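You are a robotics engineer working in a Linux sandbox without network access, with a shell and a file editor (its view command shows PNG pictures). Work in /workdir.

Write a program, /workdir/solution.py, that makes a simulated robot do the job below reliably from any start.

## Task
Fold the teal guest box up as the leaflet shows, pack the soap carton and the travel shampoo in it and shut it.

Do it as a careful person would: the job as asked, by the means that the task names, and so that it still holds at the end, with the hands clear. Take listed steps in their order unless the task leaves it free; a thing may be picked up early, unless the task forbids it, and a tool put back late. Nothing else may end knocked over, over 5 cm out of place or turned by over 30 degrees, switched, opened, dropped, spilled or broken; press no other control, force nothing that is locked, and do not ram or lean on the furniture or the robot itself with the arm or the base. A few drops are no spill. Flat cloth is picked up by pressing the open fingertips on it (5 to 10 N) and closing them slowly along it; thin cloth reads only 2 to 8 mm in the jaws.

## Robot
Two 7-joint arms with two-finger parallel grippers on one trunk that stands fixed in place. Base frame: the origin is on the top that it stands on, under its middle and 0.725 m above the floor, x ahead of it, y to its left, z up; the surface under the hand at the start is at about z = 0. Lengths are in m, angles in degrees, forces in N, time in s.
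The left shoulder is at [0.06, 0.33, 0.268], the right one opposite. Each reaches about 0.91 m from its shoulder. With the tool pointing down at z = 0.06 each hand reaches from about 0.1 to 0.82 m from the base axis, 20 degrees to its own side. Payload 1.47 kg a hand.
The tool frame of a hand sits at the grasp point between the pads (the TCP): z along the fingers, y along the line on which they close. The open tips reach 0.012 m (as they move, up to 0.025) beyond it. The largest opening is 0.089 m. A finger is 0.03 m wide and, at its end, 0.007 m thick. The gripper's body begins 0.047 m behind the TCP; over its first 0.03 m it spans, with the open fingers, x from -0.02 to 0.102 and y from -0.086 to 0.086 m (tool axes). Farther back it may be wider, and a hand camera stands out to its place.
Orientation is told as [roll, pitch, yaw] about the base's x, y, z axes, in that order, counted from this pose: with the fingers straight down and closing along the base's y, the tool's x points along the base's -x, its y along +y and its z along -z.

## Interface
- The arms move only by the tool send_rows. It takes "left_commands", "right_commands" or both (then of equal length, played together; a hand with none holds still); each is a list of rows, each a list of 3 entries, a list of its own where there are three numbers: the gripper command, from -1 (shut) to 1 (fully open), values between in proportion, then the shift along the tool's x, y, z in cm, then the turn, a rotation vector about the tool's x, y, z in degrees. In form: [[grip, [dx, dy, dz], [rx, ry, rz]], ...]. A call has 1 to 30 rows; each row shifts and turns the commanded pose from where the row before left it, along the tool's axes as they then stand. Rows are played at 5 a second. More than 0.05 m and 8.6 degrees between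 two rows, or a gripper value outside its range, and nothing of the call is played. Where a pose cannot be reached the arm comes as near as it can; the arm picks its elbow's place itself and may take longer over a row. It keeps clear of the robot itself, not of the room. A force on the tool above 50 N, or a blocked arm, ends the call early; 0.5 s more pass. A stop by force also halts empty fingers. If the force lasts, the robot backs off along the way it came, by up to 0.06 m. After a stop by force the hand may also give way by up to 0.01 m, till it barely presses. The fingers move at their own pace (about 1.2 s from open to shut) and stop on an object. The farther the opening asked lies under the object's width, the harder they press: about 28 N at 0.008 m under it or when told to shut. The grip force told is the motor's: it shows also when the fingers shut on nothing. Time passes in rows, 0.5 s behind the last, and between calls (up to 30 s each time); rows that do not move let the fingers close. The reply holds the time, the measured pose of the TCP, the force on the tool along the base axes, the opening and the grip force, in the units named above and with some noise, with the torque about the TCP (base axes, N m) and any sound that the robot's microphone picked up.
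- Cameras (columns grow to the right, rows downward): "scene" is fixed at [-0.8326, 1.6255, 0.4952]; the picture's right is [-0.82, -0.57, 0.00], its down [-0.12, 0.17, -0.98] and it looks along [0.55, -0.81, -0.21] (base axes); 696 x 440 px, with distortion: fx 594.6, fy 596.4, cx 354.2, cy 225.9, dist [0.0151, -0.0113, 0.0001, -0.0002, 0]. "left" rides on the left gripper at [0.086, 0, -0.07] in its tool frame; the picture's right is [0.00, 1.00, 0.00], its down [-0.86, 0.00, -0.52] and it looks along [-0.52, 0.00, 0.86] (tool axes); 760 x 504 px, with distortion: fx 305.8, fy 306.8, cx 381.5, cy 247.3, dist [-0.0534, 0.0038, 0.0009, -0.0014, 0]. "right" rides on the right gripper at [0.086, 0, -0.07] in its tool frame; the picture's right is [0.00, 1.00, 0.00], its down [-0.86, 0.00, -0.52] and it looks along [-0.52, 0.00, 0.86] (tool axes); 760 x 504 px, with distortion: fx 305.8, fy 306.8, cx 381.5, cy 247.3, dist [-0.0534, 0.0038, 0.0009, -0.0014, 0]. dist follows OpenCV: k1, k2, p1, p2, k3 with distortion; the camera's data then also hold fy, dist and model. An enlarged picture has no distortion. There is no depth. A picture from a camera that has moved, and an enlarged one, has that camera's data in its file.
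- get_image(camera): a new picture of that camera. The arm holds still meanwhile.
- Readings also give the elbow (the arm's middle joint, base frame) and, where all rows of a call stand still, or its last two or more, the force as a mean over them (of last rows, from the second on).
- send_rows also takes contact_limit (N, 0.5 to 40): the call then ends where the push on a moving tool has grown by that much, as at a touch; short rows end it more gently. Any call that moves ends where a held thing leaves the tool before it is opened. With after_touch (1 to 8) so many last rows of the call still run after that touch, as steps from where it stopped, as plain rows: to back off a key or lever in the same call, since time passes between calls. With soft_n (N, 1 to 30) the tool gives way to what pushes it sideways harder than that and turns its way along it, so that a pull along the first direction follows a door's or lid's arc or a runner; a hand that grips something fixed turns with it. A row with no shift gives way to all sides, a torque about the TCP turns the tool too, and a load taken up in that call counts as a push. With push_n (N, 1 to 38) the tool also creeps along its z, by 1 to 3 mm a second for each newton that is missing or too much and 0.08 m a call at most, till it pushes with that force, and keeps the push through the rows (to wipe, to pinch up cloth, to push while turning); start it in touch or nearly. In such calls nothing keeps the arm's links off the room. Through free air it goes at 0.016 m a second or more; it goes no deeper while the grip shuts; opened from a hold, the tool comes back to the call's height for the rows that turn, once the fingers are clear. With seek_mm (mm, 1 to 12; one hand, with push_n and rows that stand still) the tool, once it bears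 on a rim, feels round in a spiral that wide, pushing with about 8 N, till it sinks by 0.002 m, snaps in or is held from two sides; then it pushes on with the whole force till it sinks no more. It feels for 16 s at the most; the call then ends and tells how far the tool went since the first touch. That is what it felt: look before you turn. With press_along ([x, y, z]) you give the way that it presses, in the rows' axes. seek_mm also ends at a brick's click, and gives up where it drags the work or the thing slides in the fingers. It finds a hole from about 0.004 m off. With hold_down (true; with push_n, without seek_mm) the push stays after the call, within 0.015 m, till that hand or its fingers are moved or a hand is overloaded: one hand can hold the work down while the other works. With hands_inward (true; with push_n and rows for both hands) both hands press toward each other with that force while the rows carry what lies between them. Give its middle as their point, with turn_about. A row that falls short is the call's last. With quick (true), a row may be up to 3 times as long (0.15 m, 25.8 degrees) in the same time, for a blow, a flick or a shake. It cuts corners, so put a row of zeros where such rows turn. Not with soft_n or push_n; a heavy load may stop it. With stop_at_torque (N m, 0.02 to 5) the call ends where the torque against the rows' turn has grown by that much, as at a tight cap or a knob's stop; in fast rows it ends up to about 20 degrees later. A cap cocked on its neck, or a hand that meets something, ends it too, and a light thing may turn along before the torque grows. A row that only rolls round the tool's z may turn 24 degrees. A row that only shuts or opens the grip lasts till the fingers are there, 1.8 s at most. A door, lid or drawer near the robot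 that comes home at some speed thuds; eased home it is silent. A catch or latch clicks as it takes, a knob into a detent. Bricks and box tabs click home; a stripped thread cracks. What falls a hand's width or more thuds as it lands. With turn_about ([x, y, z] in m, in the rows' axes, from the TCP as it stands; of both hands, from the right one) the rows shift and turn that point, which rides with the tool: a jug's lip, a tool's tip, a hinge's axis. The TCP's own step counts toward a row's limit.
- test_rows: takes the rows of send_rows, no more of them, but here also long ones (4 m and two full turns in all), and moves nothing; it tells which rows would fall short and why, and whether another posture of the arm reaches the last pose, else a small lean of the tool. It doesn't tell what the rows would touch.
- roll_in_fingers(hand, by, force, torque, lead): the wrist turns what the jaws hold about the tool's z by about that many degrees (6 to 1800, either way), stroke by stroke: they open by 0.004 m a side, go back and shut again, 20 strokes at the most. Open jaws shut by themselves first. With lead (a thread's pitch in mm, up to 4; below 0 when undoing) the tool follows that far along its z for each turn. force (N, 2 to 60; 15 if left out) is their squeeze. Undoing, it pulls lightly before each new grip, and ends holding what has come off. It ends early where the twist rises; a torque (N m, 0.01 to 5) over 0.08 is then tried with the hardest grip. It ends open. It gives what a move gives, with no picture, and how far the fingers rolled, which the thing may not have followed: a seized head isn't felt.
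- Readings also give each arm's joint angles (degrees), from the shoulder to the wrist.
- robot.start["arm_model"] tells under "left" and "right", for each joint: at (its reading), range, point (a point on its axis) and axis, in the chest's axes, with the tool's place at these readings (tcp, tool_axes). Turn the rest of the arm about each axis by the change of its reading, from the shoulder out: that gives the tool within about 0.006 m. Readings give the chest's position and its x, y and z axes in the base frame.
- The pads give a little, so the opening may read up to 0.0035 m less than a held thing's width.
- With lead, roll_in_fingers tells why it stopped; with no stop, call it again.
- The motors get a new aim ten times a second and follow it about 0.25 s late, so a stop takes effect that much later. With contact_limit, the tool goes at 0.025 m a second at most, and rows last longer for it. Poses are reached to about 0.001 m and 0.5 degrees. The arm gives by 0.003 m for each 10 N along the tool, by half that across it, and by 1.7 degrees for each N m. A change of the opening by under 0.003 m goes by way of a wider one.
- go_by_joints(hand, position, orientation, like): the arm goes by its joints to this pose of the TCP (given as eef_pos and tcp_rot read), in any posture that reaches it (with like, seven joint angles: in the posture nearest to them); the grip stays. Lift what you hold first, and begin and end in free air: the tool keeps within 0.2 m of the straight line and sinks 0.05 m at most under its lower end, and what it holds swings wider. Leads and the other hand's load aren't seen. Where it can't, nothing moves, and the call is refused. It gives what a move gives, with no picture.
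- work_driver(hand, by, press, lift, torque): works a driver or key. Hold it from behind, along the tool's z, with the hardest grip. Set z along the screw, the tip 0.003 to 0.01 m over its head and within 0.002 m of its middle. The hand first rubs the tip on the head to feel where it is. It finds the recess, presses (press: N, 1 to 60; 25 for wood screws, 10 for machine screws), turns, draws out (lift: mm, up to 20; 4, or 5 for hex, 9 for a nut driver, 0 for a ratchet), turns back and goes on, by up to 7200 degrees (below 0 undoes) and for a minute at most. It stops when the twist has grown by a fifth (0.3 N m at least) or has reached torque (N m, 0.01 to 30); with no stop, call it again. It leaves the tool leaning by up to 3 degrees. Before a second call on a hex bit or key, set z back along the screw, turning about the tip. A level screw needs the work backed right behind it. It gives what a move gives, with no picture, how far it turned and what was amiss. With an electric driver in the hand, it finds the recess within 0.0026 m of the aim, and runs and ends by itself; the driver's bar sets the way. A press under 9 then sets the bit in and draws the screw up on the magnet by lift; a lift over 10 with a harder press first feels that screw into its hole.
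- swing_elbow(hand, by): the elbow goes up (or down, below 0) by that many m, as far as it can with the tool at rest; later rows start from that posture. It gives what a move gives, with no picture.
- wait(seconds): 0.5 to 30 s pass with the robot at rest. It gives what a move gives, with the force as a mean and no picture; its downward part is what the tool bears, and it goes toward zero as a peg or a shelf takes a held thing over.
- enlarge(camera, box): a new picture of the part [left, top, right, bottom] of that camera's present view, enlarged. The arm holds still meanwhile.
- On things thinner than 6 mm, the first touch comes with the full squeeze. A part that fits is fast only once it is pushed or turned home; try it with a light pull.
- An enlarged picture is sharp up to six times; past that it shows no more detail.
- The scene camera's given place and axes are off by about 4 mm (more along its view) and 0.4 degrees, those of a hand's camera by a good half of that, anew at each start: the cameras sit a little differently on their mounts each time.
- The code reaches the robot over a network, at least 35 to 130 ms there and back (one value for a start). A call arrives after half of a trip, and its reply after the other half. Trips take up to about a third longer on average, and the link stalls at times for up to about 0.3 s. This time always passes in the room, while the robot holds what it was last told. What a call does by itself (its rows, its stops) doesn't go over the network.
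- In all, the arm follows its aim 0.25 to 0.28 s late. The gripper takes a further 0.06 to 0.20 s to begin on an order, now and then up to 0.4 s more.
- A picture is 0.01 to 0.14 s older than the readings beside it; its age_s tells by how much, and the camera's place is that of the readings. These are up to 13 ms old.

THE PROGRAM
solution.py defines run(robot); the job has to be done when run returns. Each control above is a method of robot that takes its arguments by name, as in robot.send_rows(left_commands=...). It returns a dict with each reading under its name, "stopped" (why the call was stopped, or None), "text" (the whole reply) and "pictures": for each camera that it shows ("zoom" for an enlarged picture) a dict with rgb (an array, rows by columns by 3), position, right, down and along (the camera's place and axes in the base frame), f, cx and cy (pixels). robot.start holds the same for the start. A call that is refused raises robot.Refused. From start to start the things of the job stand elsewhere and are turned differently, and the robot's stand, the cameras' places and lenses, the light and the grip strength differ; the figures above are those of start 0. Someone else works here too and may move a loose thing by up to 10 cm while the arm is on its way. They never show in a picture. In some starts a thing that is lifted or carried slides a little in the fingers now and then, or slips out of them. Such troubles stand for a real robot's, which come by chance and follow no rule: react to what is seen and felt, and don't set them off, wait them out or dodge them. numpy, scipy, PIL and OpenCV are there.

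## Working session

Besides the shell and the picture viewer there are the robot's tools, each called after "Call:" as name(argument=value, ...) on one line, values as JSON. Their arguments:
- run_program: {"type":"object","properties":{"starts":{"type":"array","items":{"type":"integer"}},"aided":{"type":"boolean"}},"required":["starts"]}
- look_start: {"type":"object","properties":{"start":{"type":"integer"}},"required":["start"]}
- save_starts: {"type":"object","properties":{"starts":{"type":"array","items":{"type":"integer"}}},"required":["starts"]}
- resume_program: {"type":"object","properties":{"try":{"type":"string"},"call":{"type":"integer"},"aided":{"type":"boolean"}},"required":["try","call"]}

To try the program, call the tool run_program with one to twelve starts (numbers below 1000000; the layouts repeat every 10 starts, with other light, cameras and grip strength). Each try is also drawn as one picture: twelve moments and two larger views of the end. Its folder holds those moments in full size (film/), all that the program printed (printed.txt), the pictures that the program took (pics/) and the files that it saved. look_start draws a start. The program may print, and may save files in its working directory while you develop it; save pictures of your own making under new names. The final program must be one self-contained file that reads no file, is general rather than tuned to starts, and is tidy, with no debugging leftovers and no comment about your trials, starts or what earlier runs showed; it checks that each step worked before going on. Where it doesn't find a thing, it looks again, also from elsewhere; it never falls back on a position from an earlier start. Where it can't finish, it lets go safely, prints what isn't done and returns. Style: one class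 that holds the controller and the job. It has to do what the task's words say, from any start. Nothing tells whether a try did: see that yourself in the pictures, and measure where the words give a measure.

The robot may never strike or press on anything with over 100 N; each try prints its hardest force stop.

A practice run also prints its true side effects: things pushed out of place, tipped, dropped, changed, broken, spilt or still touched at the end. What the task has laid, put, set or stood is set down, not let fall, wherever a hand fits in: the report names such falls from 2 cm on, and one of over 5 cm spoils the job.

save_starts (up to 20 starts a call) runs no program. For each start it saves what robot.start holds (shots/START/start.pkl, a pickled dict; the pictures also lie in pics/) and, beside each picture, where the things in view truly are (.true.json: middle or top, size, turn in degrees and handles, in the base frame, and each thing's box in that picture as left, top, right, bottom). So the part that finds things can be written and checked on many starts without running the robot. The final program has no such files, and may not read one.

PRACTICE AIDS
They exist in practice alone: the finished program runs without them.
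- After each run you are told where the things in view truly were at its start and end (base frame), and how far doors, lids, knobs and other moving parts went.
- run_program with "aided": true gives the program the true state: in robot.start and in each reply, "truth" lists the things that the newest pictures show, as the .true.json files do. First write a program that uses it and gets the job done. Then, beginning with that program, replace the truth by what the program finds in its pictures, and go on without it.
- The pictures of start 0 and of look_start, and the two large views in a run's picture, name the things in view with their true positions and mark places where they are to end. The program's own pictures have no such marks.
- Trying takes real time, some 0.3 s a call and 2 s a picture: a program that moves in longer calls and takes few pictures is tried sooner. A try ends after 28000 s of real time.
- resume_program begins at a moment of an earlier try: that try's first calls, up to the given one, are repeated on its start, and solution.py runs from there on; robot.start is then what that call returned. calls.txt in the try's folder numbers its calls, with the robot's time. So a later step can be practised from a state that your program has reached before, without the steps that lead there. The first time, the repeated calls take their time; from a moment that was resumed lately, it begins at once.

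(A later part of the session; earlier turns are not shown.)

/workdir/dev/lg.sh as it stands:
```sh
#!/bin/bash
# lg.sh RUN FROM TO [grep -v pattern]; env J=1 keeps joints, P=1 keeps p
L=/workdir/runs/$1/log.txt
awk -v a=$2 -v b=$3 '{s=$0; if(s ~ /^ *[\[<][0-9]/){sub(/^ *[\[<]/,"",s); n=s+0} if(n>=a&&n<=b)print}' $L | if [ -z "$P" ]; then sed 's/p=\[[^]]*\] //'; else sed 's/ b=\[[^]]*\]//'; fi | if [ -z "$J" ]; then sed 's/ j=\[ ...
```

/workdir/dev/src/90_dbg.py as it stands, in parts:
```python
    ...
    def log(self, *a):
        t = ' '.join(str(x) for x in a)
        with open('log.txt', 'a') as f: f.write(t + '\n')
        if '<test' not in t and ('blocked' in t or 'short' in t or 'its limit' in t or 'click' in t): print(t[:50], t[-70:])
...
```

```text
[58 92s] hold_down<fold_flap<once r p=[ 0.136 -0.0 3] row 3 (right hand): the force on the tool passed its limit at 50 N 
LOCK 1
NO LOCK
FAILED set up and lock the walls 307 GiveUp('no lock')

start 57: the program ran to its end; ended at 400 s after 259 calls; force stops 5, the hardest at 63 N; side effects: guestbox left back ear is still touched; guestbox right roll is still touched; guestbox right inner is still touched; picture: runs/037_start57/film.png
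truly, at the start (base frame, m): teal guest box middle [0.161, -0.031, 0.001], turned 97.0 degrees; soap carton middle [0.205, -0.251, 0.014], turned 101.0 degrees; teal guest box inside top [0.157, -0.031, 0.002], turned 97.0 degrees; travel shampoo middle [0.242, 0.413, 0.011], turned 156.0 degrees; teal guest box left front ear middle [0.26, -0.134, 0.001], turned to -0.0 degrees (shut 90.0, open 0.0); teal guest box front wall middle [0.248, -0.021, 0.001], turned to 0.0 degrees (shut 90.0, open 0.0); teal guest box left wall top middle [0.178, -0.181, 0.001], turned to -0.0 degrees (shut 90.0, open 0.0); teal guest box left inner wall middle [0.182, -0.212, 0.001], turned to -0.0 degrees (shut 90.0, open 0.0); teal guest box left outer wall middle [0.175, -0.15, 0.001], turned to 0.0 degrees (shut 90.0, open 0.0); teal guest box right front ear middle [0.233, 0.093, 0.001], turned to -0.0 degrees (shut 90.0, open 0.0); teal guest box right outer wall middle [0.147, 0.088, 0.001], turned to -0.0 degrees (shut 90.0, open 0.0); teal guest box left back ear middle [0.089, -0.154, 0.001], turned to -0.0 degrees (shut 90.0, open 0.0)
truly, at the end (base frame, m): teal guest box middle [0.292, -0.001, 0.001], turned 89.0 degrees; soap carton middle [0.29, -0.363, 0.012], turned 90.0 degrees; teal guest box inside top [0.288, -0.001, 0.002], turned 89.0 degrees; travel shampoo middle [0.242, 0.413, 0.011], turned 156.0 degrees; teal guest box right wall top middle [0.293, 0.098, 0.061], turned to 6.9 degrees (shut 90.0, open 0.0); teal guest box right inner wall middle [0.293, 0.088, 0.09], turned to 20.5 degrees (shut 90.0, open 0.0); teal guest box left back ear middle [0.257, -0.088, 0.029], turned to 91.6 degrees (shut 90.0, open 0.0); teal guest box right outer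 wall middle [0.293, 0.093, 0.03], turned to 82.0 degrees (shut 90.0, open 0.0); teal guest box right back ear middle [0.26, 0.088, 0.029], turned to 89.0 degrees (shut 90.0, open 0.0); teal guest box right front ear middle [0.33, 0.087, 0.032], turned to 88.1 degrees (shut 90.0, open 0.0); teal guest box left outer wall middle [0.29, -0.121, 0.008], turned to 12.6 degrees (shut 90.0, open 0.0); teal guest box left front ear middle [0.327, -0.092, 0.032], turned to 86.3 degrees (shut 90.0, open 0.0); teal guest box left wall top middle [0.289, -0.151, 0.014], turned to 1.2 degrees (shut 90.0, open 0.0); teal guest box left inner wall middle [0.289, -0.165, 0.041], turned to 51.4 degrees (shut 90.0, open 0.0); teal guest box back wall middle [0.233, 0.0, 0.03], turned to 88.6 degrees (shut 90.0, open 0.0); teal guest box left lid wing middle [0.189, -0.104, 0.102], turned to 0.2 degrees (shut 90.0, open 0.0)
truly, parts that move: teal guest box left front ear turns from 90 (shut) to 0 (open) degrees: -0 at the start, -55.9 to 170 on the way, 86.3 at the end; teal guest box front wall turns from 90 (shut) to 0 (open) degrees: 0 at the start, 0 to 158.5 on the way, 82.5 at the end; teal guest box left wall top turns from 90 (shut) to 0 (open) degrees: -0 at the start, -0 to 12.3 on the way, 1.2 at the end; teal guest box left inner wall turns from 90 (shut) to 0 (open) degrees: -0 at the start, -0 to 103.3 on the way, 51.4 at the end; teal guest box left outer wall turns from 90 (shut) to 0 (open) degrees: 0 at the start, -0.1 to 44.4 on the way, 12.6 at the end; teal guest box right front ear turns from 90 (shut) to 0 (open) degrees: -0 at the start, -55.9 to 169.8 on the way, 88.1 at the end; teal guest box right outer wall turns from 90 (shut) to 0 (open) degrees: -0 at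 the start, -0.1 to 90.6 on the way, 82 at the end; teal guest box left back ear turns from 90 (shut) to 0 (open) degrees: -0 at the start, -0 to 161.4 on the way, 91.6 at the end
[30 52s] hold_down<fold_flap<once r p=[ 0.151 -0.0 5] row 3 (right hand): the force on the tool passed its limit at 50 N 
[31 53s] hold_down<fold_flap<once r p=[ 0.151 -0.0 6] row 3 (right hand): the force on the tool passed its limit at 50 N 
[243 381s] roll_side<set_up_walls l p=[0.291 0.08  44] row 3 (left hand): the force on the tool passed its limit at 63 N 
[244 383s] roll_side<set_up_walls l p=[0.293 0.083 42] row 5 (left hand): the force on the tool passed its limit at 57 N 
[246 385s] roll_side<set_up_walls l p=[0.294 0.086 41] row 5 (left hand): the force on the tool passed its limit at 58 N 
NO LOCK
FAILED set up and lock the walls 259 GiveUp('no lock')

start 2: the program ran to its end; ended at 492 s after 299 calls; force stops 1, the hardest at 53 N; side effects: guestbox left front ear is still touched; guestbox right inner is still touched; guestbox right side is still touched; picture: runs/037_start2/film.png
truly, at the start (base frame, m): teal guest box middle [0.145, 0.098, 0.001], turned 108.0 degrees; soap carton middle [0.165, -0.169, 0.012], turned -92.0 degrees; teal guest box inside top [0.141, 0.097, 0.002], turned 108.0 degrees; travel shampoo middle [0.163, 0.458, 0.011], turned -7.0 degrees; teal guest box left front ear middle [0.262, 0.016, 0.001], turned to -0.0 degrees (shut 90.0, open 0.0); teal guest box front wall middle [0.227, 0.125, 0.001], turned to 0.0 degrees (shut 90.0, open 0.0); teal guest box left outer wall middle [0.182, -0.016, 0.001], turned to -0.0 degrees (shut 90.0, open 0.0); teal guest box left wall top middle [0.191, -0.046, 0.001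], turned to -0.0 degrees (shut 90.0, open 0.0); teal guest box left inner wall middle [0.201, -0.075, 0.001], turned to 0.0 degrees (shut 90.0, open 0.0); teal guest box right front ear middle [0.191, 0.233, 0.001], turned to -0.0 degrees (shut 90.0, open 0.0); teal guest box right outer wall middle [0.107, 0.212, 0.001], turned to -0.0 degrees (shut 90.0, open 0.0); teal guest box left back ear middle [0.098, -0.037, 0.001], turned to 0.0 degrees (shut 90.0, open 0.0)
truly, at the end (base frame, m): teal guest box middle [0.301, 0.019, 0.001], turned 91.0 degrees; soap carton middle [0.289, -0.345, 0.012], turned 90.0 degrees; teal guest box inside top [0.297, 0.019, 0.002], turned 91.0 degrees; travel shampoo middle [0.163, 0.458, 0.011], turned -7.0 degrees; teal guest box right outer wall middle [0.3, 0.11, 0.03], turned to 90.4 degrees (shut 90.0, open 0.0); teal guest box right inner wall middle [0.3, 0.105, 0.031], turned to 92.7 degrees (shut 90.0, open 0.0); teal guest box right wall top middle [0.3, 0.107, 0.059], turned to 87.8 degrees (shut 90.0, open 0.0); teal guest box left back ear middle [0.269, -0.072, 0.029], turned to 84.7 degrees (shut 90.0, open 0.0); teal guest box right back ear middle [0.267, 0.107, 0.029], turned to 90.0 degrees (shut 90.0, open 0.0); teal guest box right front ear middle [0.336, 0.108, 0.031], turned to 90.1 degrees (shut 90.0, open 0.0); teal guest box left outer wall middle [0.302, -0.1, 0.009], turned to 15.5 degrees (shut 90.0, open 0.0); teal guest box left front ear middle [0.338, -0.074, 0.031], turned to 77.8 degrees (shut 90.0, open 0.0); teal guest box left inner wall middle [0.303, -0.13, 0.047], turned to 65.4 degrees (shut 90.0, open 0.0); teal guest box left wall top middle [0.303, -0.13, 0.018], turned to 13.0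 degrees (shut 90.0, open 0.0); teal guest box back wall middle [0.242, 0.018, 0.03], turned to 89.6 degrees (shut 90.0, open 0.0); teal guest box front wall middle [0.362, 0.02, 0.03], turned to 84.3 degrees (shut 90.0, open 0.0)
truly, parts that move: teal guest box left front ear turns from 90 (shut) to 0 (open) degrees: -0 at the start, -48.6 to 166.7 on the way, 77.8 at the end; teal guest box front wall turns from 90 (shut) to 0 (open) degrees: 0 at the start, 0 to 156.4 on the way, 84.3 at the end; teal guest box left outer wall turns from 90 (shut) to 0 (open) degrees: -0 at the start, -0.1 to 71.3 on the way, 15.5 at the end; teal guest box left wall top turns from 90 (shut) to 0 (open) degrees: -0 at the start, -1.6 to 26.2 on the way, 13 at the end; teal guest box left inner wall turns from 90 (shut) to 0 (open) degrees: 0 at the start, 0 to 116.5 on the way, 65.4 at the end; teal guest box right front ear turns from 90 (shut) to 0 (open) degrees: -0 at the start, -48.6 to 168.9 on the way, 90.1 at the end; teal guest box right outer wall turns from 90 (shut) to 0 (open) degrees: -0 at the start, -0.1 to 91 on the way, 90.4 at the end; teal guest box left back ear turns from 90 (shut) to 0 (open) degrees: 0 at the start, 0 to 161.4 on the way, 84.7 at the end
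[122 207s] press_against<lever<fold_flap l p=[0.20 0] row 3 (right hand): the force on the tool passed its limit at 53 N 
LOCK 1
[265 453s] set_gap<let_go<set_up_walls r p=[ 0.262 -0.1, 0.2] w=34.8 j=[ -9  16  51 138   7  52  37]  heard: click, click
NO LOCK
FAILED set up and lock the walls 299 GiveUp('no lock')

start 12: the program ran to its end; ended at 696 s after 423 calls; force stops 1, the hardest at 54 N; side effects: none; picture: runs/037_start12/film.png
truly, at the start (base frame, m): teal guest box middle [0.145, 0.098, 0.001], turned 108.0 degrees; soap carton middle [0.165, -0.169, 0.012], turned -92.0 degrees; travel shampoo middle [0.163, 0.458, 0.011], turned -7.0 degrees; teal guest box left front ear middle [0.262, 0.016, 0.001], turned to -0.0 degrees (shut 90.0, open 0.0); teal guest box front wall middle [0.227, 0.125, 0.001], turned to 0.0 degrees (shut 90.0, open 0.0); teal guest box left inner wall middle [0.201, -0.075, 0.001], turned to 0.0 degrees (shut 90.0, open 0.0); teal guest box left wall top middle [0.191, -0.046, 0.001], turned to -0.0 degrees (shut 90.0, open 0.0); teal guest box left outer wall middle [0.182, -0.016, 0.001], turned to -0.0 degrees (shut 90.0, open 0.0); teal guest box right front ear middle [0.191, 0.233, 0.001], turned to -0.0 degrees (shut 90.0, open 0.0); teal guest box left back ear middle [0.098, -0.037, 0.001], turned to 0.0 degrees (shut 90.0, open 0.0)
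truly, at the end (base frame, m): teal guest box middle [0.229, 0.041, 0.001], turned 65.0 degrees; soap carton middle [0.2, 0.016, 0.014], turned -24.0 degrees; teal guest box inside top [0.225, 0.043, 0.002], turned 65.0 degrees; travel shampoo middle [0.238, 0.075, 0.013], turned -25.0 degrees; teal guest box tuck flap middle [0.263, 0.025, 0.155], turned to -2.0 degrees (shut 90.0, open 0.0); teal guest box lid middle [0.208, 0.05, 0.098], turned to 53.2 degrees (shut 90.0, open 0.0); teal guest box right lid wing middle [0.258, 0.119, 0.083], turned to 87.7 degrees (shut 90.0, open 0.0); teal guest box left lid wing middle [0.188, -0.032, 0.083], turned to 87.7 degrees (shut 90.0, open 0.0); teal guest box right wall top middle [0.266, 0.121, 0.059], turned to 83.4 degrees (shut 90.0, open 0.0); teal guest box front wall middle [0.284, 0.015, 0.03], turned to 84.1 degrees (shut 90.0, open 0.0); teal guest box left front ear middle [0.224, -0.055, 0.031], turned to 89.5 degrees (shut 90.0, open 0.0); teal guest box left wall top middle [0.191, -0.04, 0.059], turned to 86.2 degrees (shut 90.0, open 0.0); teal guest box right front ear middle [0.298, 0.106, 0.031], turned to 89.5 degrees (shut 90.0, open 0.0); teal guest box right inner wall middle [0.265, 0.119, 0.031], turned to 95.9 degrees (shut 90.0, open 0.0); teal guest box right outer wall middle [0.267, 0.123, 0.03], turned to 89.5 degrees (shut 90.0, open 0.0); teal guest box left outer wall middle [0.19, -0.042, 0.03], turned to 89.5 degrees (shut 90.0, open 0.0)
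truly, parts that move: teal guest box left front ear turns from 90 (shut) to 0 (open) degrees: -0 at the start, -51 to 170.2 on the way, 89.5 at the end; teal guest box front wall turns from 90 (shut) to 0 (open) degrees: 0 at the start, 0 to 156.8 on the way, 84.1 at the end; teal guest box left inner wall turns from 90 (shut) to 0 (open) degrees: 0 at the start, 0 to 103.5 on the way, 94 at the end; teal guest box left wall top turns from 90 (shut) to 0 (open) degrees: -0 at the start, -2.1 to 94.7 on the way, 86.2 at the end; teal guest box left outer wall turns from 90 (shut) to 0 (open) degrees: -0 at the start, -0.1 to 90.7 on the way, 89.5 at the end; teal guest box right front ear turns from 90 (shut) to 0 (open) degrees: -0 at the start, -51 to 170 on the way, 89.5 at the end; teal guest box left back ear turns from 90 (shut) to 0 (open) degrees: 0 at the start, 0 to 161.5 on the way, 89.6 at the end; teal guest box left lid wing turns from 90 (shut) to 0 (open) degrees: 0 at the start, 0 to 162.9 on the way, 87.7 at the end
[123 211s] press_against<lever<fold_flap l p=[0.20 9] row 3 (right hand): the force on the tool passed its limit at 54 N 
LOCK 1
LOCK -1

start 1: the program ran to its end; ended at 481 s after 312 calls; force stops 4, the hardest at 66 N; side effects: guestbox left back ear is still touched; guestbox right roll is still touched; guestbox right inner is still touched; picture: runs/037_start1/film.png
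truly, at the start (base frame, m): teal guest box middle [0.199, 0.208, 0.001], turned 73.0 degrees; soap carton middle [0.16, -0.071, 0.012], turned 161.0 degrees; teal guest box inside top [0.195, 0.209, 0.002], turned 73.0 degrees; travel shampoo middle [0.102, 0.669, 0.011], turned 112.0 degrees; teal guest box front wall middle [0.282, 0.182, 0.001], turned to 0.0 degrees (shut 90.0, open 0.0); teal guest box left front ear middle [0.246, 0.074, 0.001], turned to -0.0 degrees (shut 90.0, open 0.0); teal guest box right front ear middle [0.315, 0.292, 0.001], turned to -0.0 degrees (shut 90.0, open 0.0); teal guest box left outer wall middle [0.163, 0.094, 0.001], turned to -0.0 degrees (shut 90.0, open 0.0); teal guest box left wall top middle [0.153, 0.064, 0.001], turned to 0.0 degrees (shut 90.0, open 0.0); teal guest box left inner wall middle [0.144, 0.034, 0.001], turned to 0.0 degrees (shut 90.0, open 0.0); teal guest box right outer wall middle [0.234, 0.323, 0.001], turned to -0.0 degrees (shut 90.0, open 0.0); teal guest box right wall top middle [0.244, 0.353, 0.001], turned to 0.0 degrees (shut 90.0, open 0.0)
truly, at the end (base frame, m): teal guest box middle [0.292, 0.037, 0.001], turned 89.0 degrees; soap carton middle [0.182, 0.525, 0.012], turned -90.0 degrees; teal guest box inside top [0.288, 0.037, 0.002], turned 89.0 degrees; teal guest box right wall top middle [0.294, 0.135, 0.061], turned to 3.3 degrees (shut 90.0, open 0.0); teal guest box right inner wall middle [0.294, 0.128, 0.091], turned to 19.2 degrees (shut 90.0, open 0.0); teal guest box left back ear middle [0.257, -0.05, 0.03], turned to 91.9 degrees (shut 90.0, open 0.0); teal guest box right outer wall middle [0.294, 0.131, 0.03], turned to 82.9 degrees (shut 90.0, open 0.0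); teal guest box left outer wall middle [0.29, -0.08, 0.014], turned to 25.7 degrees (shut 90.0, open 0.0); teal guest box right back ear middle [0.261, 0.127, 0.029], turned to 89.0 degrees (shut 90.0, open 0.0); teal guest box right front ear middle [0.331, 0.125, 0.032], turned to 88.2 degrees (shut 90.0, open 0.0); teal guest box left front ear middle [0.327, -0.054, 0.032], turned to 85.8 degrees (shut 90.0, open 0.0); teal guest box left inner wall middle [0.289, -0.109, 0.06], turned to 18.0 degrees (shut 90.0, open 0.0); teal guest box left wall top middle [0.289, -0.107, 0.029], turned to 44.2 degrees (shut 90.0, open 0.0); teal guest box back wall middle [0.233, 0.038, 0.03], turned to 88.1 degrees (shut 90.0, open 0.0); teal guest box left lid wing middle [0.189, -0.065, 0.103], turned to 1.1 degrees (shut 90.0, open 0.0); teal guest box right lid wing middle [0.194, 0.144, 0.102], turned to 0.3 degrees (shut 90.0, open 0.0)
truly, parts that move: teal guest box front wall turns from 90 (shut) to 0 (open) degrees: 0 at the start, 0 to 159.5 on the way, 82.3 at the end; teal guest box left front ear turns from 90 (shut) to 0 (open) degrees: -0 at the start, -62.2 to 167.2 on the way, 85.8 at the end; teal guest box right front ear turns from 90 (shut) to 0 (open) degrees: -0 at the start, -62.2 to 169.6 on the way, 88.2 at the end; teal guest box left outer wall turns from 90 (shut) to 0 (open) degrees: -0 at the start, -0 to 82.8 on the way, 25.7 at the end; teal guest box left wall top turns from 90 (shut) to 0 (open) degrees: 0 at the start, -1.3 to 87.6 on the way, 44.2 at the end; teal guest box left inner wall turns from 90 (shut) to 0 (open) degrees: 0 at the start, 0 to 78.1 on the way, 18 at the end; teal guest box right outer wall turns from 90 (shut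) to 0 (open) degrees: -0 at the start, -0.1 to 91.1 on the way, 82.9 at the end; teal guest box right wall top turns from 90 (shut) to 0 (open) degrees: 0 at the start, -1.9 to 12.2 on the way, 3.3 at the end
[203 317s] touch_down<lever<fold_flap r p=[ 0.291  4] row 3 (right hand): the force on the tool passed its limit at 50 N 
[296 463s] roll_side<set_up_walls l p=[0.294 0.119 39] row 2 (left hand): the force on the tool passed its limit at 66 N 
[297 465s] roll_side<set_up_walls l p=[0.295 0.121 38] row 5 (left hand): the force on the tool passed its limit at 59 N 
[299 467s] roll_side<set_up_walls l p=[0.296 0.124 37] row 5 (left hand): the force on the tool passed its limit at 64 N 
NO LOCK
FAILED set up and lock the walls 312 GiveUp('no lock')

start 4: the program ran to its end; ended at 489 s after 329 calls; force stops 3, the hardest at 64 N; side effects: guestbox left back ear is still touched; guestbox right inner is still touched; picture: runs/037_start4/film.png
truly, at the start (base frame, m): teal guest box middle [0.18, 0.03, 0.001], turned 27.0 degrees; soap carton middle [0.208, 0.438, 0.012], turned -126.0 degrees; teal guest box inside top [0.178, 0.033, 0.002], turned 27.0 degrees; teal guest box right front ear middle [0.32, 0.004, 0.001], turned to -0.0 degrees (shut 90.0, open 0.0); teal guest box right inner wall middle [0.342, 0.111, 0.001], turned to 0.0 degrees (shut 90.0, open 0.0); teal guest box right wall top middle [0.315, 0.098, 0.001], turned to 0.0 degrees (shut 90.0, open 0.0); teal guest box right outer wall middle [0.287, 0.084, 0.001], turned to -0.0 degrees (shut 90.0, open 0.0); teal guest box front wall middle [0.219, -0.048, 0.001], turned to 0.0 degrees (shut 90.0, open 0.0); teal guest box right back ear middle [0.243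, 0.158, 0.001], turned to 0.0 degrees (shut 90.0, open 0.0); leaflet middle [0.454, 0.299, 0.133], turned -80.0 degrees; teal guest box left front ear middle [0.116, -0.098, 0.001], turned to -0.0 degrees (shut 90.0, open 0.0); teal guest box back wall middle [0.14, 0.108, 0.001], turned to -0.0 degrees (shut 90.0, open 0.0)
truly, at the end (base frame, m): teal guest box middle [0.299, 0.019, 0.001], turned 86.0 degrees; soap carton middle [0.208, 0.438, 0.012], turned -126.0 degrees; teal guest box inside top [0.295, 0.019, 0.002], turned 86.0 degrees; travel shampoo middle [0.289, -0.363, 0.011], turned -90.0 degrees; teal guest box right wall top middle [0.305, 0.106, 0.06], turned to 78.2 degrees (shut 90.0, open 0.0); teal guest box right inner wall middle [0.305, 0.105, 0.088], turned to -81.0 degrees (shut 90.0, open 0.0); teal guest box left back ear middle [0.26, -0.066, 0.029], turned to 93.4 degrees (shut 90.0, open 0.0); teal guest box right outer wall middle [0.305, 0.109, 0.03], turned to 90.4 degrees (shut 90.0, open 0.0); teal guest box left outer wall middle [0.291, -0.099, 0.013], turned to 24.5 degrees (shut 90.0, open 0.0); teal guest box right front ear middle [0.341, 0.103, 0.031], turned to 92.3 degrees (shut 90.0, open 0.0); teal guest box right back ear middle [0.272, 0.109, 0.029], turned to 90.0 degrees (shut 90.0, open 0.0); teal guest box left front ear middle [0.329, -0.073, 0.031], turned to 87.0 degrees (shut 90.0, open 0.0); teal guest box left inner wall middle [0.29, -0.126, 0.058], turned to 32.3 degrees (shut 90.0, open 0.0); teal guest box left wall top middle [0.29, -0.126, 0.027], turned to 34.8 degrees (shut 90.0, open 0.0); teal guest box back wall middle [0.24, 0.022, 0.03], turned to 89.0 degrees (shut 90.0, open 0.0); teal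 guest box left lid wing middle [0.195, -0.079, 0.105], turned to 1.1 degrees (shut 90.0, open 0.0)
truly, parts that move: teal guest box right front ear turns from 90 (shut) to 0 (open) degrees: -0 at the start, -22.7 to 169.4 on the way, 92.3 at the end; teal guest box right inner wall turns from 90 (shut) to 0 (open) degrees: 0 at the start, -86.2 to 102.7 on the way, -81 at the end; teal guest box right wall top turns from 90 (shut) to 0 (open) degrees: 0 at the start, -1.3 to 78.2 on the way, 78.2 at the end; teal guest box right outer wall turns from 90 (shut) to 0 (open) degrees: -0 at the start, -0.1 to 91 on the way, 90.4 at the end; teal guest box front wall turns from 90 (shut) to 0 (open) degrees: 0 at the start, 0 to 153.3 on the way, 80.7 at the end; teal guest box right back ear turns from 90 (shut) to 0 (open) degrees: 0 at the start, 0 to 160.5 on the way, 90 at the end; teal guest box left front ear turns from 90 (shut) to 0 (open) degrees: -0 at the start, -22.7 to 169.9 on the way, 87 at the end; teal guest box back wall turns from 90 (shut) to 0 (open) degrees: -0 at the start, -0.1 to 90.1 on the way, 89 at the end
[53 49s] rise<travel<travel r p=[ 0.134 -0.216  0. the arm would meet the robot's body; short by 0.017 m and 0.0 degrees)
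[313 467s] roll_side<set_up_walls l p=[0.301 0.102 40] row 2 (left hand): the force on the tool passed its limit at 56 N 
[314 469s] roll_side<set_up_walls l p=[0.304 0.104 39] row 6 (left hand): the force on the tool passed its limit at 50 N 
[316 471s] roll_side<set_up_walls l p=[0.305 0.106 38] row 5 (left hand): the force on the tool passed its limit at 64 N 
NO LOCK
FAILED set up and lock the walls 329 GiveUp('no lock')

start 6: the program ran to its end; ended at 492 s after 310 calls; force stops 4, the hardest at 67 N; side effects: guestbox right back ear is still touched; guestbox left roll is still touched; picture: runs/037_start6/film.png
truly, at the start (base frame, m): teal guest box middle [0.191, -0.068, 0.001], turned 137.0 degrees; soap carton middle [0.174, 0.212, 0.012], turned 38.0 degrees; teal guest box inside top [0.188, -0.071, 0.002], turned 137.0 degrees; travel shampoo middle [0.064, -0.527, 0.011], turned 125.0 degrees; leaflet middle [0.515, -0.14, 0.133], turned -94.0 degrees; teal guest box left front ear middle [0.333, -0.082, 0.001], turned to -0.0 degrees (shut 90.0, open 0.0); teal guest box front wall middle [0.25, -0.004, 0.001], turned to 0.0 degrees (shut 90.0, open 0.0); teal guest box left inner wall middle [0.325, -0.192, 0.001], turned to 0.0 degrees (shut 90.0, open 0.0); teal guest box left wall top middle [0.302, -0.171, 0.001], turned to 0.0 degrees (shut 90.0, open 0.0); teal guest box left outer wall middle [0.279, -0.15, 0.001], turned to -0.0 degrees (shut 90.0, open 0.0); teal guest box left back ear middle [0.216, -0.209, 0.001], turned to 0.0 degrees (shut 90.0, open 0.0)
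truly, at the end (base frame, m): teal guest box middle [0.291, -0.025, 0.001], turned 91.0 degrees; soap carton middle [0.289, 0.345, 0.012], turned 90.0 degrees; teal guest box inside top [0.287, -0.025, 0.002], turned 91.0 degrees; travel shampoo middle [0.064, -0.527, 0.011], turned 125.0 degrees; teal guest box left inner wall middle [0.292, -0.119, 0.09], turned to 15.8 degrees (shut 90.0, open 0.0); teal guest box right back ear middle [0.257, 0.062, 0.029], turned to 92.1 degrees (shut 90.0, open 0.0); teal guest box left wall top middle [0.292, -0.127, 0.061], turned to 9.7 degrees (shut 90.0, open 0.0); teal guest box left outer wall middle [0.292, -0.121, 0.03], turned to 79.5 degrees (shut 90.0, open 0.0); teal guest box right outer wall middle [0.29, 0.094, 0.008], turned to 13.9 degrees (shut 90.0, open 0.0); teal guest box left back ear middle [0.258, -0.115, 0.029], turned to 88.6 degrees (shut 90.0, open 0.0); teal guest box right front ear middle [0.327, 0.065, 0.031], turned to 86.1 degrees (shut 90.0, open 0.0); teal guest box left front ear middle [0.328, -0.114, 0.031], turned to 87.9 degrees (shut 90.0, open 0.0); teal guest box right wall top middle [0.29, 0.124, 0.016], turned to 1.2 degrees (shut 90.0, open 0.0); teal guest box right inner wall middle [0.29, 0.138, 0.042], turned to 50.7 degrees (shut 90.0, open 0.0); teal guest box back wall middle [0.232, -0.026, 0.03], turned to 87.7 degrees (shut 90.0, open 0.0); teal guest box right lid wing middle [0.188, 0.078, 0.101], turned to 0.5 degrees (shut 90.0, open 0.0)
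truly, parts that move: teal guest box left front ear turns from 90 (shut) to 0 (open) degrees: -0 at the start, -71.6 to 170.6 on the way, 87.9 at the end; teal guest box front wall turns from 90 (shut) to 0 (open) degrees: 0 at the start, 0 to 162.1 on the way, 83.3 at the end; teal guest box left inner wall turns from 90 (shut) to 0 (open) degrees: 0 at the start, 0 to 77.4 on the way, 15.8 at the end; teal guest box left wall top turns from 90 (shut) to 0 (open) degrees: 0 at the start, -11.1 to 92 on the way, 9.7 at the end; teal guest box left outer wall turns from 90 (shut) to 0 (open) degrees: -0 at the start, -0 to 90.5 on the way, 79.5 at the end; teal guest box left back ear turns from 90 (shut) to 0 (open) degrees: 0 at the start, 0 to 153.1 on the way, 88.6 at the end; teal guest box right front ear turns from 90 (shut) to 0 (open) degrees: -0 at the start, -71.6 to 168.9 on the way, 86.1 at the end; teal guest box right outer wall turns from 90 (shut) to 0 (open) degrees: -0 at the start, -0.1 to 48 on the way, 13.9 at the end
[196 308s] press_against<lever<fold_flap r p=[ 0.2 17] row 3 (left hand): the force on the tool passed its limit at 54 N 
[294 475s] roll_side<set_up_walls r p=[ 0.288 -0.1 9] row 3 (right hand): the force on the tool passed its limit at 60 N 
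[295 476s] roll_side<set_up_walls r p=[ 0.29  -0.1 9] row 5 (right hand): the force on the tool passed its limit at 56 N 
[297 478s] roll_side<set_up_walls r p=[ 0.291 -0.1 9] row 5 (right hand): the force on the tool passed its limit at 67 N 
NO LOCK
FAILED set up and lock the walls 310 GiveUp('no lock')

start 9: the program ran to its end; ended at 511 s after 341 calls; force stops 1, the hardest at 50 N; side effects: guestbox left back ear is still touched; guestbox right inner is still touched; picture: runs/037_start9/film.png
truly, at the start (base frame, m): teal guest box middle [0.213, 0.253, 0.001], turned 62.0 degrees; soap carton middle [0.031, -0.117, 0.012], turned -87.0 degrees; teal guest box inside top [0.21, 0.255, 0.002], turned 62.0 degrees; travel shampoo middle [0.007, 0.611, 0.011], turned 127.0 degrees; teal guest box front wall middle [0.29, 0.212, 0.001], turned to 0.0 degrees (shut 90.0, open 0.0); teal guest box left front ear middle [0.235, 0.112, 0.001], turned to -0.0 degrees (shut 90.0, open 0.0); teal guest box right front ear middle [0.343, 0.313, 0.001], turned to -0.0 degrees (shut 90.0, open 0.0); teal guest box left outer wall middle [0.157, 0.148, 0.001], turned to -0.0 degrees (shut 90.0, open 0.0); teal guest box right lid wing middle [0.107, 0.428, 0.001], turned to 0.0 degrees (shut 90.0, open 0.0); teal guest box left wall top middle [0.142, 0.12, 0.001], turned to 0.0 degrees (shut 90.0, open 0.0); teal guest box right outer wall middle [0.27, 0.359, 0.001], turned to -0.0 degrees (shut 90.0, open 0.0); teal guest box right back ear middle [0.191, 0.395, 0.001], turned to 0.0 degrees (shut 90.0, open 0.0); teal guest box left inner wall middle [0.127, 0.093, 0.001], turned to 0.0 degrees (shut 90.0, open 0.0); teal guest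 box right inner wall middle [0.299, 0.414, 0.001], turned to 0.0 degrees (shut 90.0, open 0.0); teal guest box right wall top middle [0.285, 0.387, 0.001], turned to 0.0 degrees (shut 90.0, open 0.0); teal guest box back wall middle [0.136, 0.295, 0.001], turned to -0.0 degrees (shut 90.0, open 0.0)
truly, at the end (base frame, m): teal guest box middle [0.289, 0.015, 0.001], turned 89.0 degrees; soap carton middle [0.182, 0.526, 0.012], turned 90.0 degrees; teal guest box inside top [0.285, 0.015, 0.002], turned 89.0 degrees; teal guest box left back ear middle [0.255, -0.072, 0.029], turned to 90.8 degrees (shut 90.0, open 0.0); teal guest box right back ear middle [0.257, 0.106, 0.029], turned to 86.2 degrees (shut 90.0, open 0.0); teal guest box right front ear middle [0.327, 0.104, 0.032], turned to 87.8 degrees (shut 90.0, open 0.0); teal guest box right outer wall middle [0.29, 0.135, 0.001], turned to 0.9 degrees (shut 90.0, open 0.0); teal guest box right inner wall middle [0.29, 0.14, 0.006], turned to 155.8 degrees (shut 90.0, open 0.0); teal guest box left outer wall middle [0.288, -0.102, 0.014], turned to 25.5 degrees (shut 90.0, open 0.0); teal guest box left front ear middle [0.325, -0.075, 0.032], turned to 85.8 degrees (shut 90.0, open 0.0); teal guest box left inner wall middle [0.288, -0.13, 0.059], turned to 13.2 degrees (shut 90.0, open 0.0); teal guest box left wall top middle [0.288, -0.128, 0.028], turned to 48.8 degrees (shut 90.0, open 0.0); teal guest box right wall top middle [0.29, 0.167, 0.003], turned to 19.3 degrees (shut 90.0, open 0.0); teal guest box left lid wing middle [0.188, -0.088, 0.102], turned to 1.1 degrees (shut 90.0, open 0.0); teal guest box back wall middle [0.23, 0.016, 0.03], turned to 89.1 degrees (shut 90.0, open 0.0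); teal guest box front wall middle [0.352, 0.015, 0.029], turned to 81.6 degrees (shut 90.0, open 0.0)
truly, parts that move: teal guest box front wall turns from 90 (shut) to 0 (open) degrees: 0 at the start, 0 to 155.1 on the way, 81.6 at the end; teal guest box left front ear turns from 90 (shut) to 0 (open) degrees: -0 at the start, -46.8 to 168 on the way, 85.8 at the end; teal guest box right front ear turns from 90 (shut) to 0 (open) degrees: -0 at the start, -46.8 to 168.3 on the way, 87.8 at the end; teal guest box left outer wall turns from 90 (shut) to 0 (open) degrees: -0 at the start, -0.1 to 76.4 on the way, 25.5 at the end; teal guest box right lid wing turns from 90 (shut) to 0 (open) degrees: 0 at the start, 0 to 0.3 on the way, 0.3 at the end; teal guest box left wall top turns from 90 (shut) to 0 (open) degrees: 0 at the start, -1.6 to 96.5 on the way, 48.8 at the end; teal guest box right outer wall turns from 90 (shut) to 0 (open) degrees: -0 at the start, -0.1 to 51.2 on the way, 0.9 at the end; teal guest box right back ear turns from 90 (shut) to 0 (open) degrees: 0 at the start, 0 to 163 on the way, 86.2 at the end
[312 481s] roll_side<set_up_walls l p=[0.292 0.135 -1] row 6 (left hand): the force on the tool passed its limit at 50 N 
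NO LOCK
FAILED set up and lock the walls 341 GiveUp('no lock')
```

```bash
cd /workdir; for s in 7 17 27 37 47 57 2 12 1 4 6 9; do echo "== $s"; grep "> \(check_box<crease_rims\|raised\|slid\|clamped\|bent\|crease_rims\): " runs/037_start$s/log.txt | head -8 | python3 -c "
import sys,re
o=[]
for l in sys.stdin:
    d=dict(re.findall(r'([LR](?:IW|OW|WT))=(-?\d+)',l)); t=re.search(r'<(\d+)> (\w+)',l)
    o.append(t[2][:4]+' '+'|'.join('/'.join(d.get(s+k,'0') for k in('OW','WT','IW')) for s in 'LR'))
print('  '.join(o))"; done; n=$(grep "> raised" runs/037_start7/log.txt | sed 's/.*<\([0-9]*\)>.*/\1/'); dev/lg.sh 037_start7 $((n-3)) $((n+8)) '<[0-9]'
```

```text
== 7
chec 0/0/39|0/0/38  rais 41/3/42|81/0/17  slid 39/3/47|72/0/34  clam 36/3/50|81/0/10  bent 16/6/69|67/0/16  bent 14/8/77|30/0/13  bent 0/4/101|6/0/19  crea 12/0/50|25/41/22
== 17
chec 0/0/36|0/0/35  rais 32/4/47|87/-4/13  slid 30/5/52|79/0/30  clam 33/4/50|85/5/3  bent 21/7/64|61/35/5  bent 15/10/76|30/74/3  bent 0/5/101|5/93/8  crea 11/0/50|26/47/16
== 27
chec 0/0/38|0/0/38  rais 54/0/34|71/0/23  slid 37/6/58|71/0/36  clam 38/4/48|81/3/11  bent 12/6/72|70/27/7  bent 13/9/79|32/72/7  bent 0/3/102|6/92/7  crea 16/0/51|26/47/19
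== 37
chec 0/0/39|0/0/37  rais 40/3/44|60/0/32  slid 30/8/67|50/0/41  clam 30/6/54|61/0/12  bent 19/7/69|44/0/6  bent 9/10/81|24/0/5  bent 0/2/104|6/0/6  crea 12/0/52|24/48/18
== 47
chec 0/0/38|0/0/40  rais 90/-4/6|54/0/33  slid 86/0/21|46/3/45  clam 94/-5/2|47/2/42  bent 78/15/7|18/0/0  bent 34/65/5|17/0/0  bent 6/91/8|0/0/0  crea 26/47/15|16/0/52
== 57
chec 0/0/38|0/0/0  rais 44/2/39|78/0/0  slid 40/3/46|71/0/0  clam 41/3/46|80/0/0  bent 18/7/68|65/0/0  bent 14/9/78|30/0/0  bent 0/4/103|7/0/0  crea 13/0/52|25/48/15
== 2
chec 0/0/40|0/0/0  rais 71/-2/23|52/0/0  slid 44/7/58|44/0/0  clam 47/7/48|48/0/0  bent 29/9/65|29/0/0  bent 12/11/78|12/0/0  bent 0/0/104|0/0/0  crea 20/0/52|15/0/52
== 12
chec 0/0/40|0/0/40  rais 75/-2/21|48/2/38  slid 71/0/36|39/0/54  clam 84/6/2|36/3/50  bent 69/30/5|13/0/72  bent 31/74/6|14/0/78  bent 6/95/5|0/0/104  crea 25/49/17|15/0/52
== 1
chec 0/0/38|0/0/38  rais 69/0/24|54/0/33  slid 70/0/36|37/6/61  clam 83/4/5|37/3/50  bent 62/32/10|19/6/68  bent 29/72/8|12/9/79  bent 5/88/14|0/0/105  crea 26/44/18|16/0/53
== 4
chec 0/0/39|0/0/41  rais 73/-2/22|50/0/35  slid 50/7/54|44/7/58  clam 70/0/23|46/4/44  bent 49/12/37|29/6/61  bent 24/41/38|14/9/78  bent 5/71/31|0/3/103  crea 25/35/32|15/0/52
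== 6
chec 0/0/38|0/0/38  rais 76/-2/20|48/2/36  slid 69/0/37|41/5/53  clam 78/7/7|42/3/46  bent 62/32/10|22/6/64  bent 29/71/8|14/9/77  bent 5/92/9|0/4/102  crea 24/47/17|15/0/51
== 9
chec 0/0/38|0/0/38  rais 72/-2/22|51/0/35  slid 68/0/37|44/4/51  clam 76/11/3|46/2/43  bent 54/42/0|32/5/58  bent 26/77/-3|17/9/74  bent 7/96/2|0/10/94  crea 26/49/13|16/0/48
206 move_both<crease_rims<crease_side_flaps l b=[164.2 1. 13.7] e=[-1. 1.6 -1.2]/0 F=[-0.3,0.6,0.0] w=88.6 
206 move_both<crease_rims<crease_side_flaps r b=[-161.5 0.3 16.4] e=[-0.3 1.1 1.5]/0 F=[0.1,0.4,0.1] w=89.0 
207 move_both<crease_rims<crease_side_flaps l b=[153.8 0.7 13.9] e=[-0.7 0.2 -1.]/0 F=[-0.6,-0.1,0.6] w=1.9 
207 move_both<crease_rims<crease_side_flaps r b=[-152.7 -0.5 14.9] e=[0.5 0.9 -0.]/0 F=[0.2,-0.9,0.6] w=2.0 
208 move_both<crease_rims<crease_side_flaps l b=[119. -0.6 70.5] e=[0.6 -1. 0.2]/0 F=[-0.8,1.2,0.1] w=1.9 
208 move_both<crease_rims<crease_side_flaps r b=[-120.6 0.3 70.3] e=[-0.3 -0.5 0.]/0 F=[1.2,-1.6,0.0] w=2.0 
210 move_both<crease_rims<crease_side_flaps l b=[119.9 -0.3 49.5] e=[0.3 -0.1 -0.8]/0 F=[-0.3,0.2,0.5] w=11.2 
210 move_both<crease_rims<crease_side_flaps r b=[-120.4 -0.3 49.8] e=[0.3 -0.4 -0.5]/0 F=[-0.1,-1.1,0.5] w=11.2 
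212 move_both<crease_rims<crease_side_flaps l b=[120.4 -1.3 50.6] e=[1.3 0.4 0.4]/0 F=[0.0,0.3,1.5] w=3.2 
212 move_both<crease_rims<crease_side_flaps r b=[-120.5 -0.3 50.3] e=[0.3 -0.4 0.1]/0 F=[1.0,-0.5,0.4] w=2.1 
214 move_both<crease_rims<crease_side_flaps l b=[131.8 -2.1 45.4] e=[2.1 -2.5 6.]/1 F=[0.7,3.0,13.2] w=5.9 
214 move_both<crease_rims<crease_side_flaps r b=[-133.1 0.4 39.8] e=[-0.4 1.2 0.4]/1 F=[1.1,2.6,0.0] w=2.1 
216 move_both<crease_rims<crease_side_flaps l b=[143.9 -2.2 26.7] e=[2.2 -0.1 2.1]/1 F=[-0.3,0.9,6.5] w=8.6 
216 move_both<crease_rims<crease_side_flaps r b=[-144.5 -0.1 25.9] e=[0.1 -0.4 1.3]/0 F=[0.0,1.1,-0.3] w=2.1 
```

```bash
cd /workdir; cat > dev/ang.py <<'E'
import sys,re
# ang.py RUN from-tag : side wall angles at each peek from the first peek with that tag
on=False;o=[]
for l in open(f'/workdir/runs/{sys.argv[1]}/log.txt'):
    t=re.search(r'<(\d+)> ([\w <]+): box',l)
    if 'click' in l and on: o.append('CLICK')
    if not t: continue
    on|=t[2].startswith(sys.argv[2])
    if on and len(sys.argv)>3 and t[2].startswith(sys.argv[3]): break
    d=dict(re.findall(r'([LR](?:IW|OW|WT))=(-?\d+)',l))
    if on: o.append(f'{t[1]}:{t[2][:5]} '+'|'.join('/'.join(d.get(s+k,'.') for k in('OW','WT','IW')) for s in 'LR'))
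print('  '.join(o))
E
for s in 17 1 47 2 12 9; do echo "== $s"; python3 dev/ang.py 037_start$s "outer up" check_item; done;  n=$(grep -m1 "> outer up" runs/037_start12/log.txt | sed 's/.*<\([0-9]*\)>.*/\1/'); dev/lg.sh 037_start12 $((n-4)) $((n+16)) '<[0-9]'; n=$(grep -m1 "> outer up" runs/037_start17/log.txt | sed 's/.*<\([0-9]*\)>.*/\1/'); dev/lg.sh 037_start17 $((n-4)) $((n+6)) '<[0-9]'
```

```text
== 17
230:outer 11/./50|86/3/15  232:closi 11/./50|86/5/16  234:closi 11/./50|88/2/23  236:closi 11/./50|91/-6/23  239:nearl 11/./50|91/-2/24  241:shut 11/./50|91/./20  243:opene 11/./50|85/9/20  245:low p 11/./50|90/./15  247:opene 11/./50|84/9/19  251:pulle 11/./50|93/-4/3  253:opene 11/./50|83/7/16
== 1
289:outer 26/44/18|87/./-7  291:closi 26/44/18|88/./.  293:closi 26/44/18|89/./15  295:closi 26/44/18|91/-2/10  298:nearl 26/44/18|90/./5  300:shut 26/44/18|91/6/-9  302:opene 26/44/18|84/2/13  304:low p 26/44/18|90/11/-15  306:opene 26/44/18|84/2/6  310:pulle 26/44/18|90/./4  312:opene 26/44/18|83/3/19
== 47
255:outer 26/46/15|86/64/19  257:closi 26/46/15|90/62/26  259:closi 26/46/15|91/70/44  261:closi 26/46/15|90/77/92  263:closi 26/46/15|90/78/94  265:closi 26/46/15|90/77/94  267:nearl 26/46/15|90/72/105  269:shut 26/46/15|90/74/106  271:opene 26/46/15|90/74/106  273:holdi 26/46/15|90/76/105  281:outer 22/100/33|90/77/104  283:closi 22/102/34|90/77/104  285:closi 20/106/36|90/77/104  287:closi 14/113/40|90/77/103  289:closi 10/119/44|90/77/103  291:closi 7/127/47|90/77/103  293:nearl 7/128/47|90/77/103  295:shut 3/128/47|90/77/103  297:opene 3/129/44|90/77/103  299:low p ./125/48|90/77/103  301:opene 3/128/45|90/77/103  305:pulle 6/127/42|90/77/103  307:opene 3/132/44|90/77/103
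== 2
246:outer 19/./52|86/64/16  248:closi 19/./52|90/65/24  250:closi 19/./52|91/70/47  252:closi 19/./52|90/80/90  254:closi 19/./52|91/80/91  256:closi 19/./52|90/80/91  258:nearl 19/./52|90/73/104  260:shut 19/./52|90/85/96  262:opene 19/./52|90/86/94  264:holdi 19/./52|90/87/93  CLICK  273:outer 27/25/107|90/88/93  275:closi 26/25/110|90/88/93  277:closi 22/26/116|90/88/93  279:closi 16/13/65|90/88/93  281:closi 16/13/65|90/88/93  283:closi 16/13/65|90/88/93  285:nearl 16/13/65|90/88/93  287:shut 16/13/65|90/88/93  289:opene 16/13/65|90/88/93  291:low p 16/13/65|90/88/93  293:opene 16/13/65|90/88/93  297:pulle 16/13/65|90/88/93  299:opene 16/13/65|90/88/93
== 12
250:outer 25/48/17|86/64/19  252:closi 25/48/17|90/64/23  254:closi 25/48/17|91/73/45  256:closi 25/48/17|90/78/86  258:closi 25/48/17|90/80/90  260:closi 25/48/17|90/80/90  262:nearl 25/48/17|90/77/95  264:shut 25/48/17|90/77/95  266:opene 25/48/17|90/77/104  268:holdi 25/48/17|90/77/103  277:outer 88/58/17|90/78/102  279:closi 89/62/28|90/78/102  281:closi 90/79/38|90/78/102  283:closi 90/88/55|90/78/102  286:nearl 90/92/74|90/77/103  288:shut 90/73/104|90/77/103  290:opene 90/83/96|90/77/103  292:holdi 90/84/96|90/77/103  297:set_u 90/85/94|90/80/99
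== 9
315:outer 26/49/13|22/6/127  317:closi 26/49/13|17/6/131  319:closi 26/49/13|14/7/136  321:closi 26/49/13|9/7/146  323:closi 26/49/13|9/8/156  325:closi 26/49/13|4/19/156  327:nearl 26/49/13|4/20/156  329:shut 26/49/13|7/20/156  331:opene 26/49/13|./19/156  333:low p 26/49/13|8/19/156  335:opene 26/49/13|./18/156  339:pulle 26/49/13|9/21/156  341:opene 26/49/13|./19/156
246 travel<roll_side l b=[129. -0.1 97.3] e=[0.1 -0. 0.8]/0 F=[0.4,-0.6,-0.3] w=88.9 
247 roll_side l b=[115.8 0.1 15.3] e=[-0.1 -1.2 0.8]/0 F=[0.5,0.7,0.3] w=88.9 
248 roll_side l b=[52.4 -1.1 71.4] e=[1.1 -0.8 2.3]/0 F=[1.0,0.9,4.9] w=88.1 
249 roll_side l b=[73.9 -0.1 68.8] e=[0.1 0.2 1.2]/0 F=[0.2,0.9,2.0] w=46.4 
251 roll_side l b=[73. -0.5 57.4] e=[0.5 0.6 1.5]/0 F=[0.0,1.2,3.8] w=45.0 
253 roll_side l b=[75.9 -1.2 47.8] e=[1.2 2.4 4.8]/1 F=[0.8,9.8,9.8] w=43.4 
255 roll_side l b=[82.5 -2. 35.2] e=[2.1 2.5 3.2]/0 F=[2.1,10.3,9.2] w=31.9 
257 roll_side l b=[83.3 -2.6 27.5] e=[2.6 0.3 5.5]/1 F=[-1.7,10.9,16.0] w=34.2 
259 roll_side l b=[81.8 -2.6 15.9] e=[2.6 -1.2 3.9]/1 F=[1.1,7.6,10.2] w=38.4 
261 roll_side l b=[85.2 -3.2 16.1] e=[3.1 -3.1 4.1]/1 F=[0.9,2.1,7.1] w=37.6 
263 roll_side l b=[85.1 -3. 16.] e=[3. -3.2 4.]/1 F=[0.9,3.5,10.0] w=37.1 
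265 set_gap<locked<lock_trials l b=[91.1 -2.2 16.3] e=[2.2 -0.3 4.3]/1 F=[3.2,4.9,7.7] w=32.5 
226 travel<roll_side l b=[128.5 0.3 96.7] e=[-0.3 -0.5 0.2]/0 F=[0.4,-0.5,1.0] w=89.0 
227 roll_side l b=[117.5 0.7 13.8] e=[-0.7 0.4 -0.7]/0 F=[0.3,0.9,1.1] w=89.0 
228 roll_side l b=[52.9 -1.9 74.9] e=[2. -0.3 5.8]/1 F=[-2.1,2.6,13.4] w=89.0 
229 roll_side l b=[73.7 -0.6 67.5] e=[0.6 0. -0.]/0 F=[0.1,0.9,0.1] w=44.7 
231 roll_side l b=[72.3 0. 56.3] e=[-0. -0.1 0.4]/0 F=[1.3,0.3,-1.1] w=42.7 
233 roll_side l b=[72.2 -0.4 46.9] e=[0.4 -1.3 3.9]/1 F=[-3.5,1.2,8.3] w=39.6 
235 roll_side l b=[74.7 -3. 46.2] e=[3.1 -5.2 14.2]/2 F=[-10.7,2.8,33.0] w=29.3 
```

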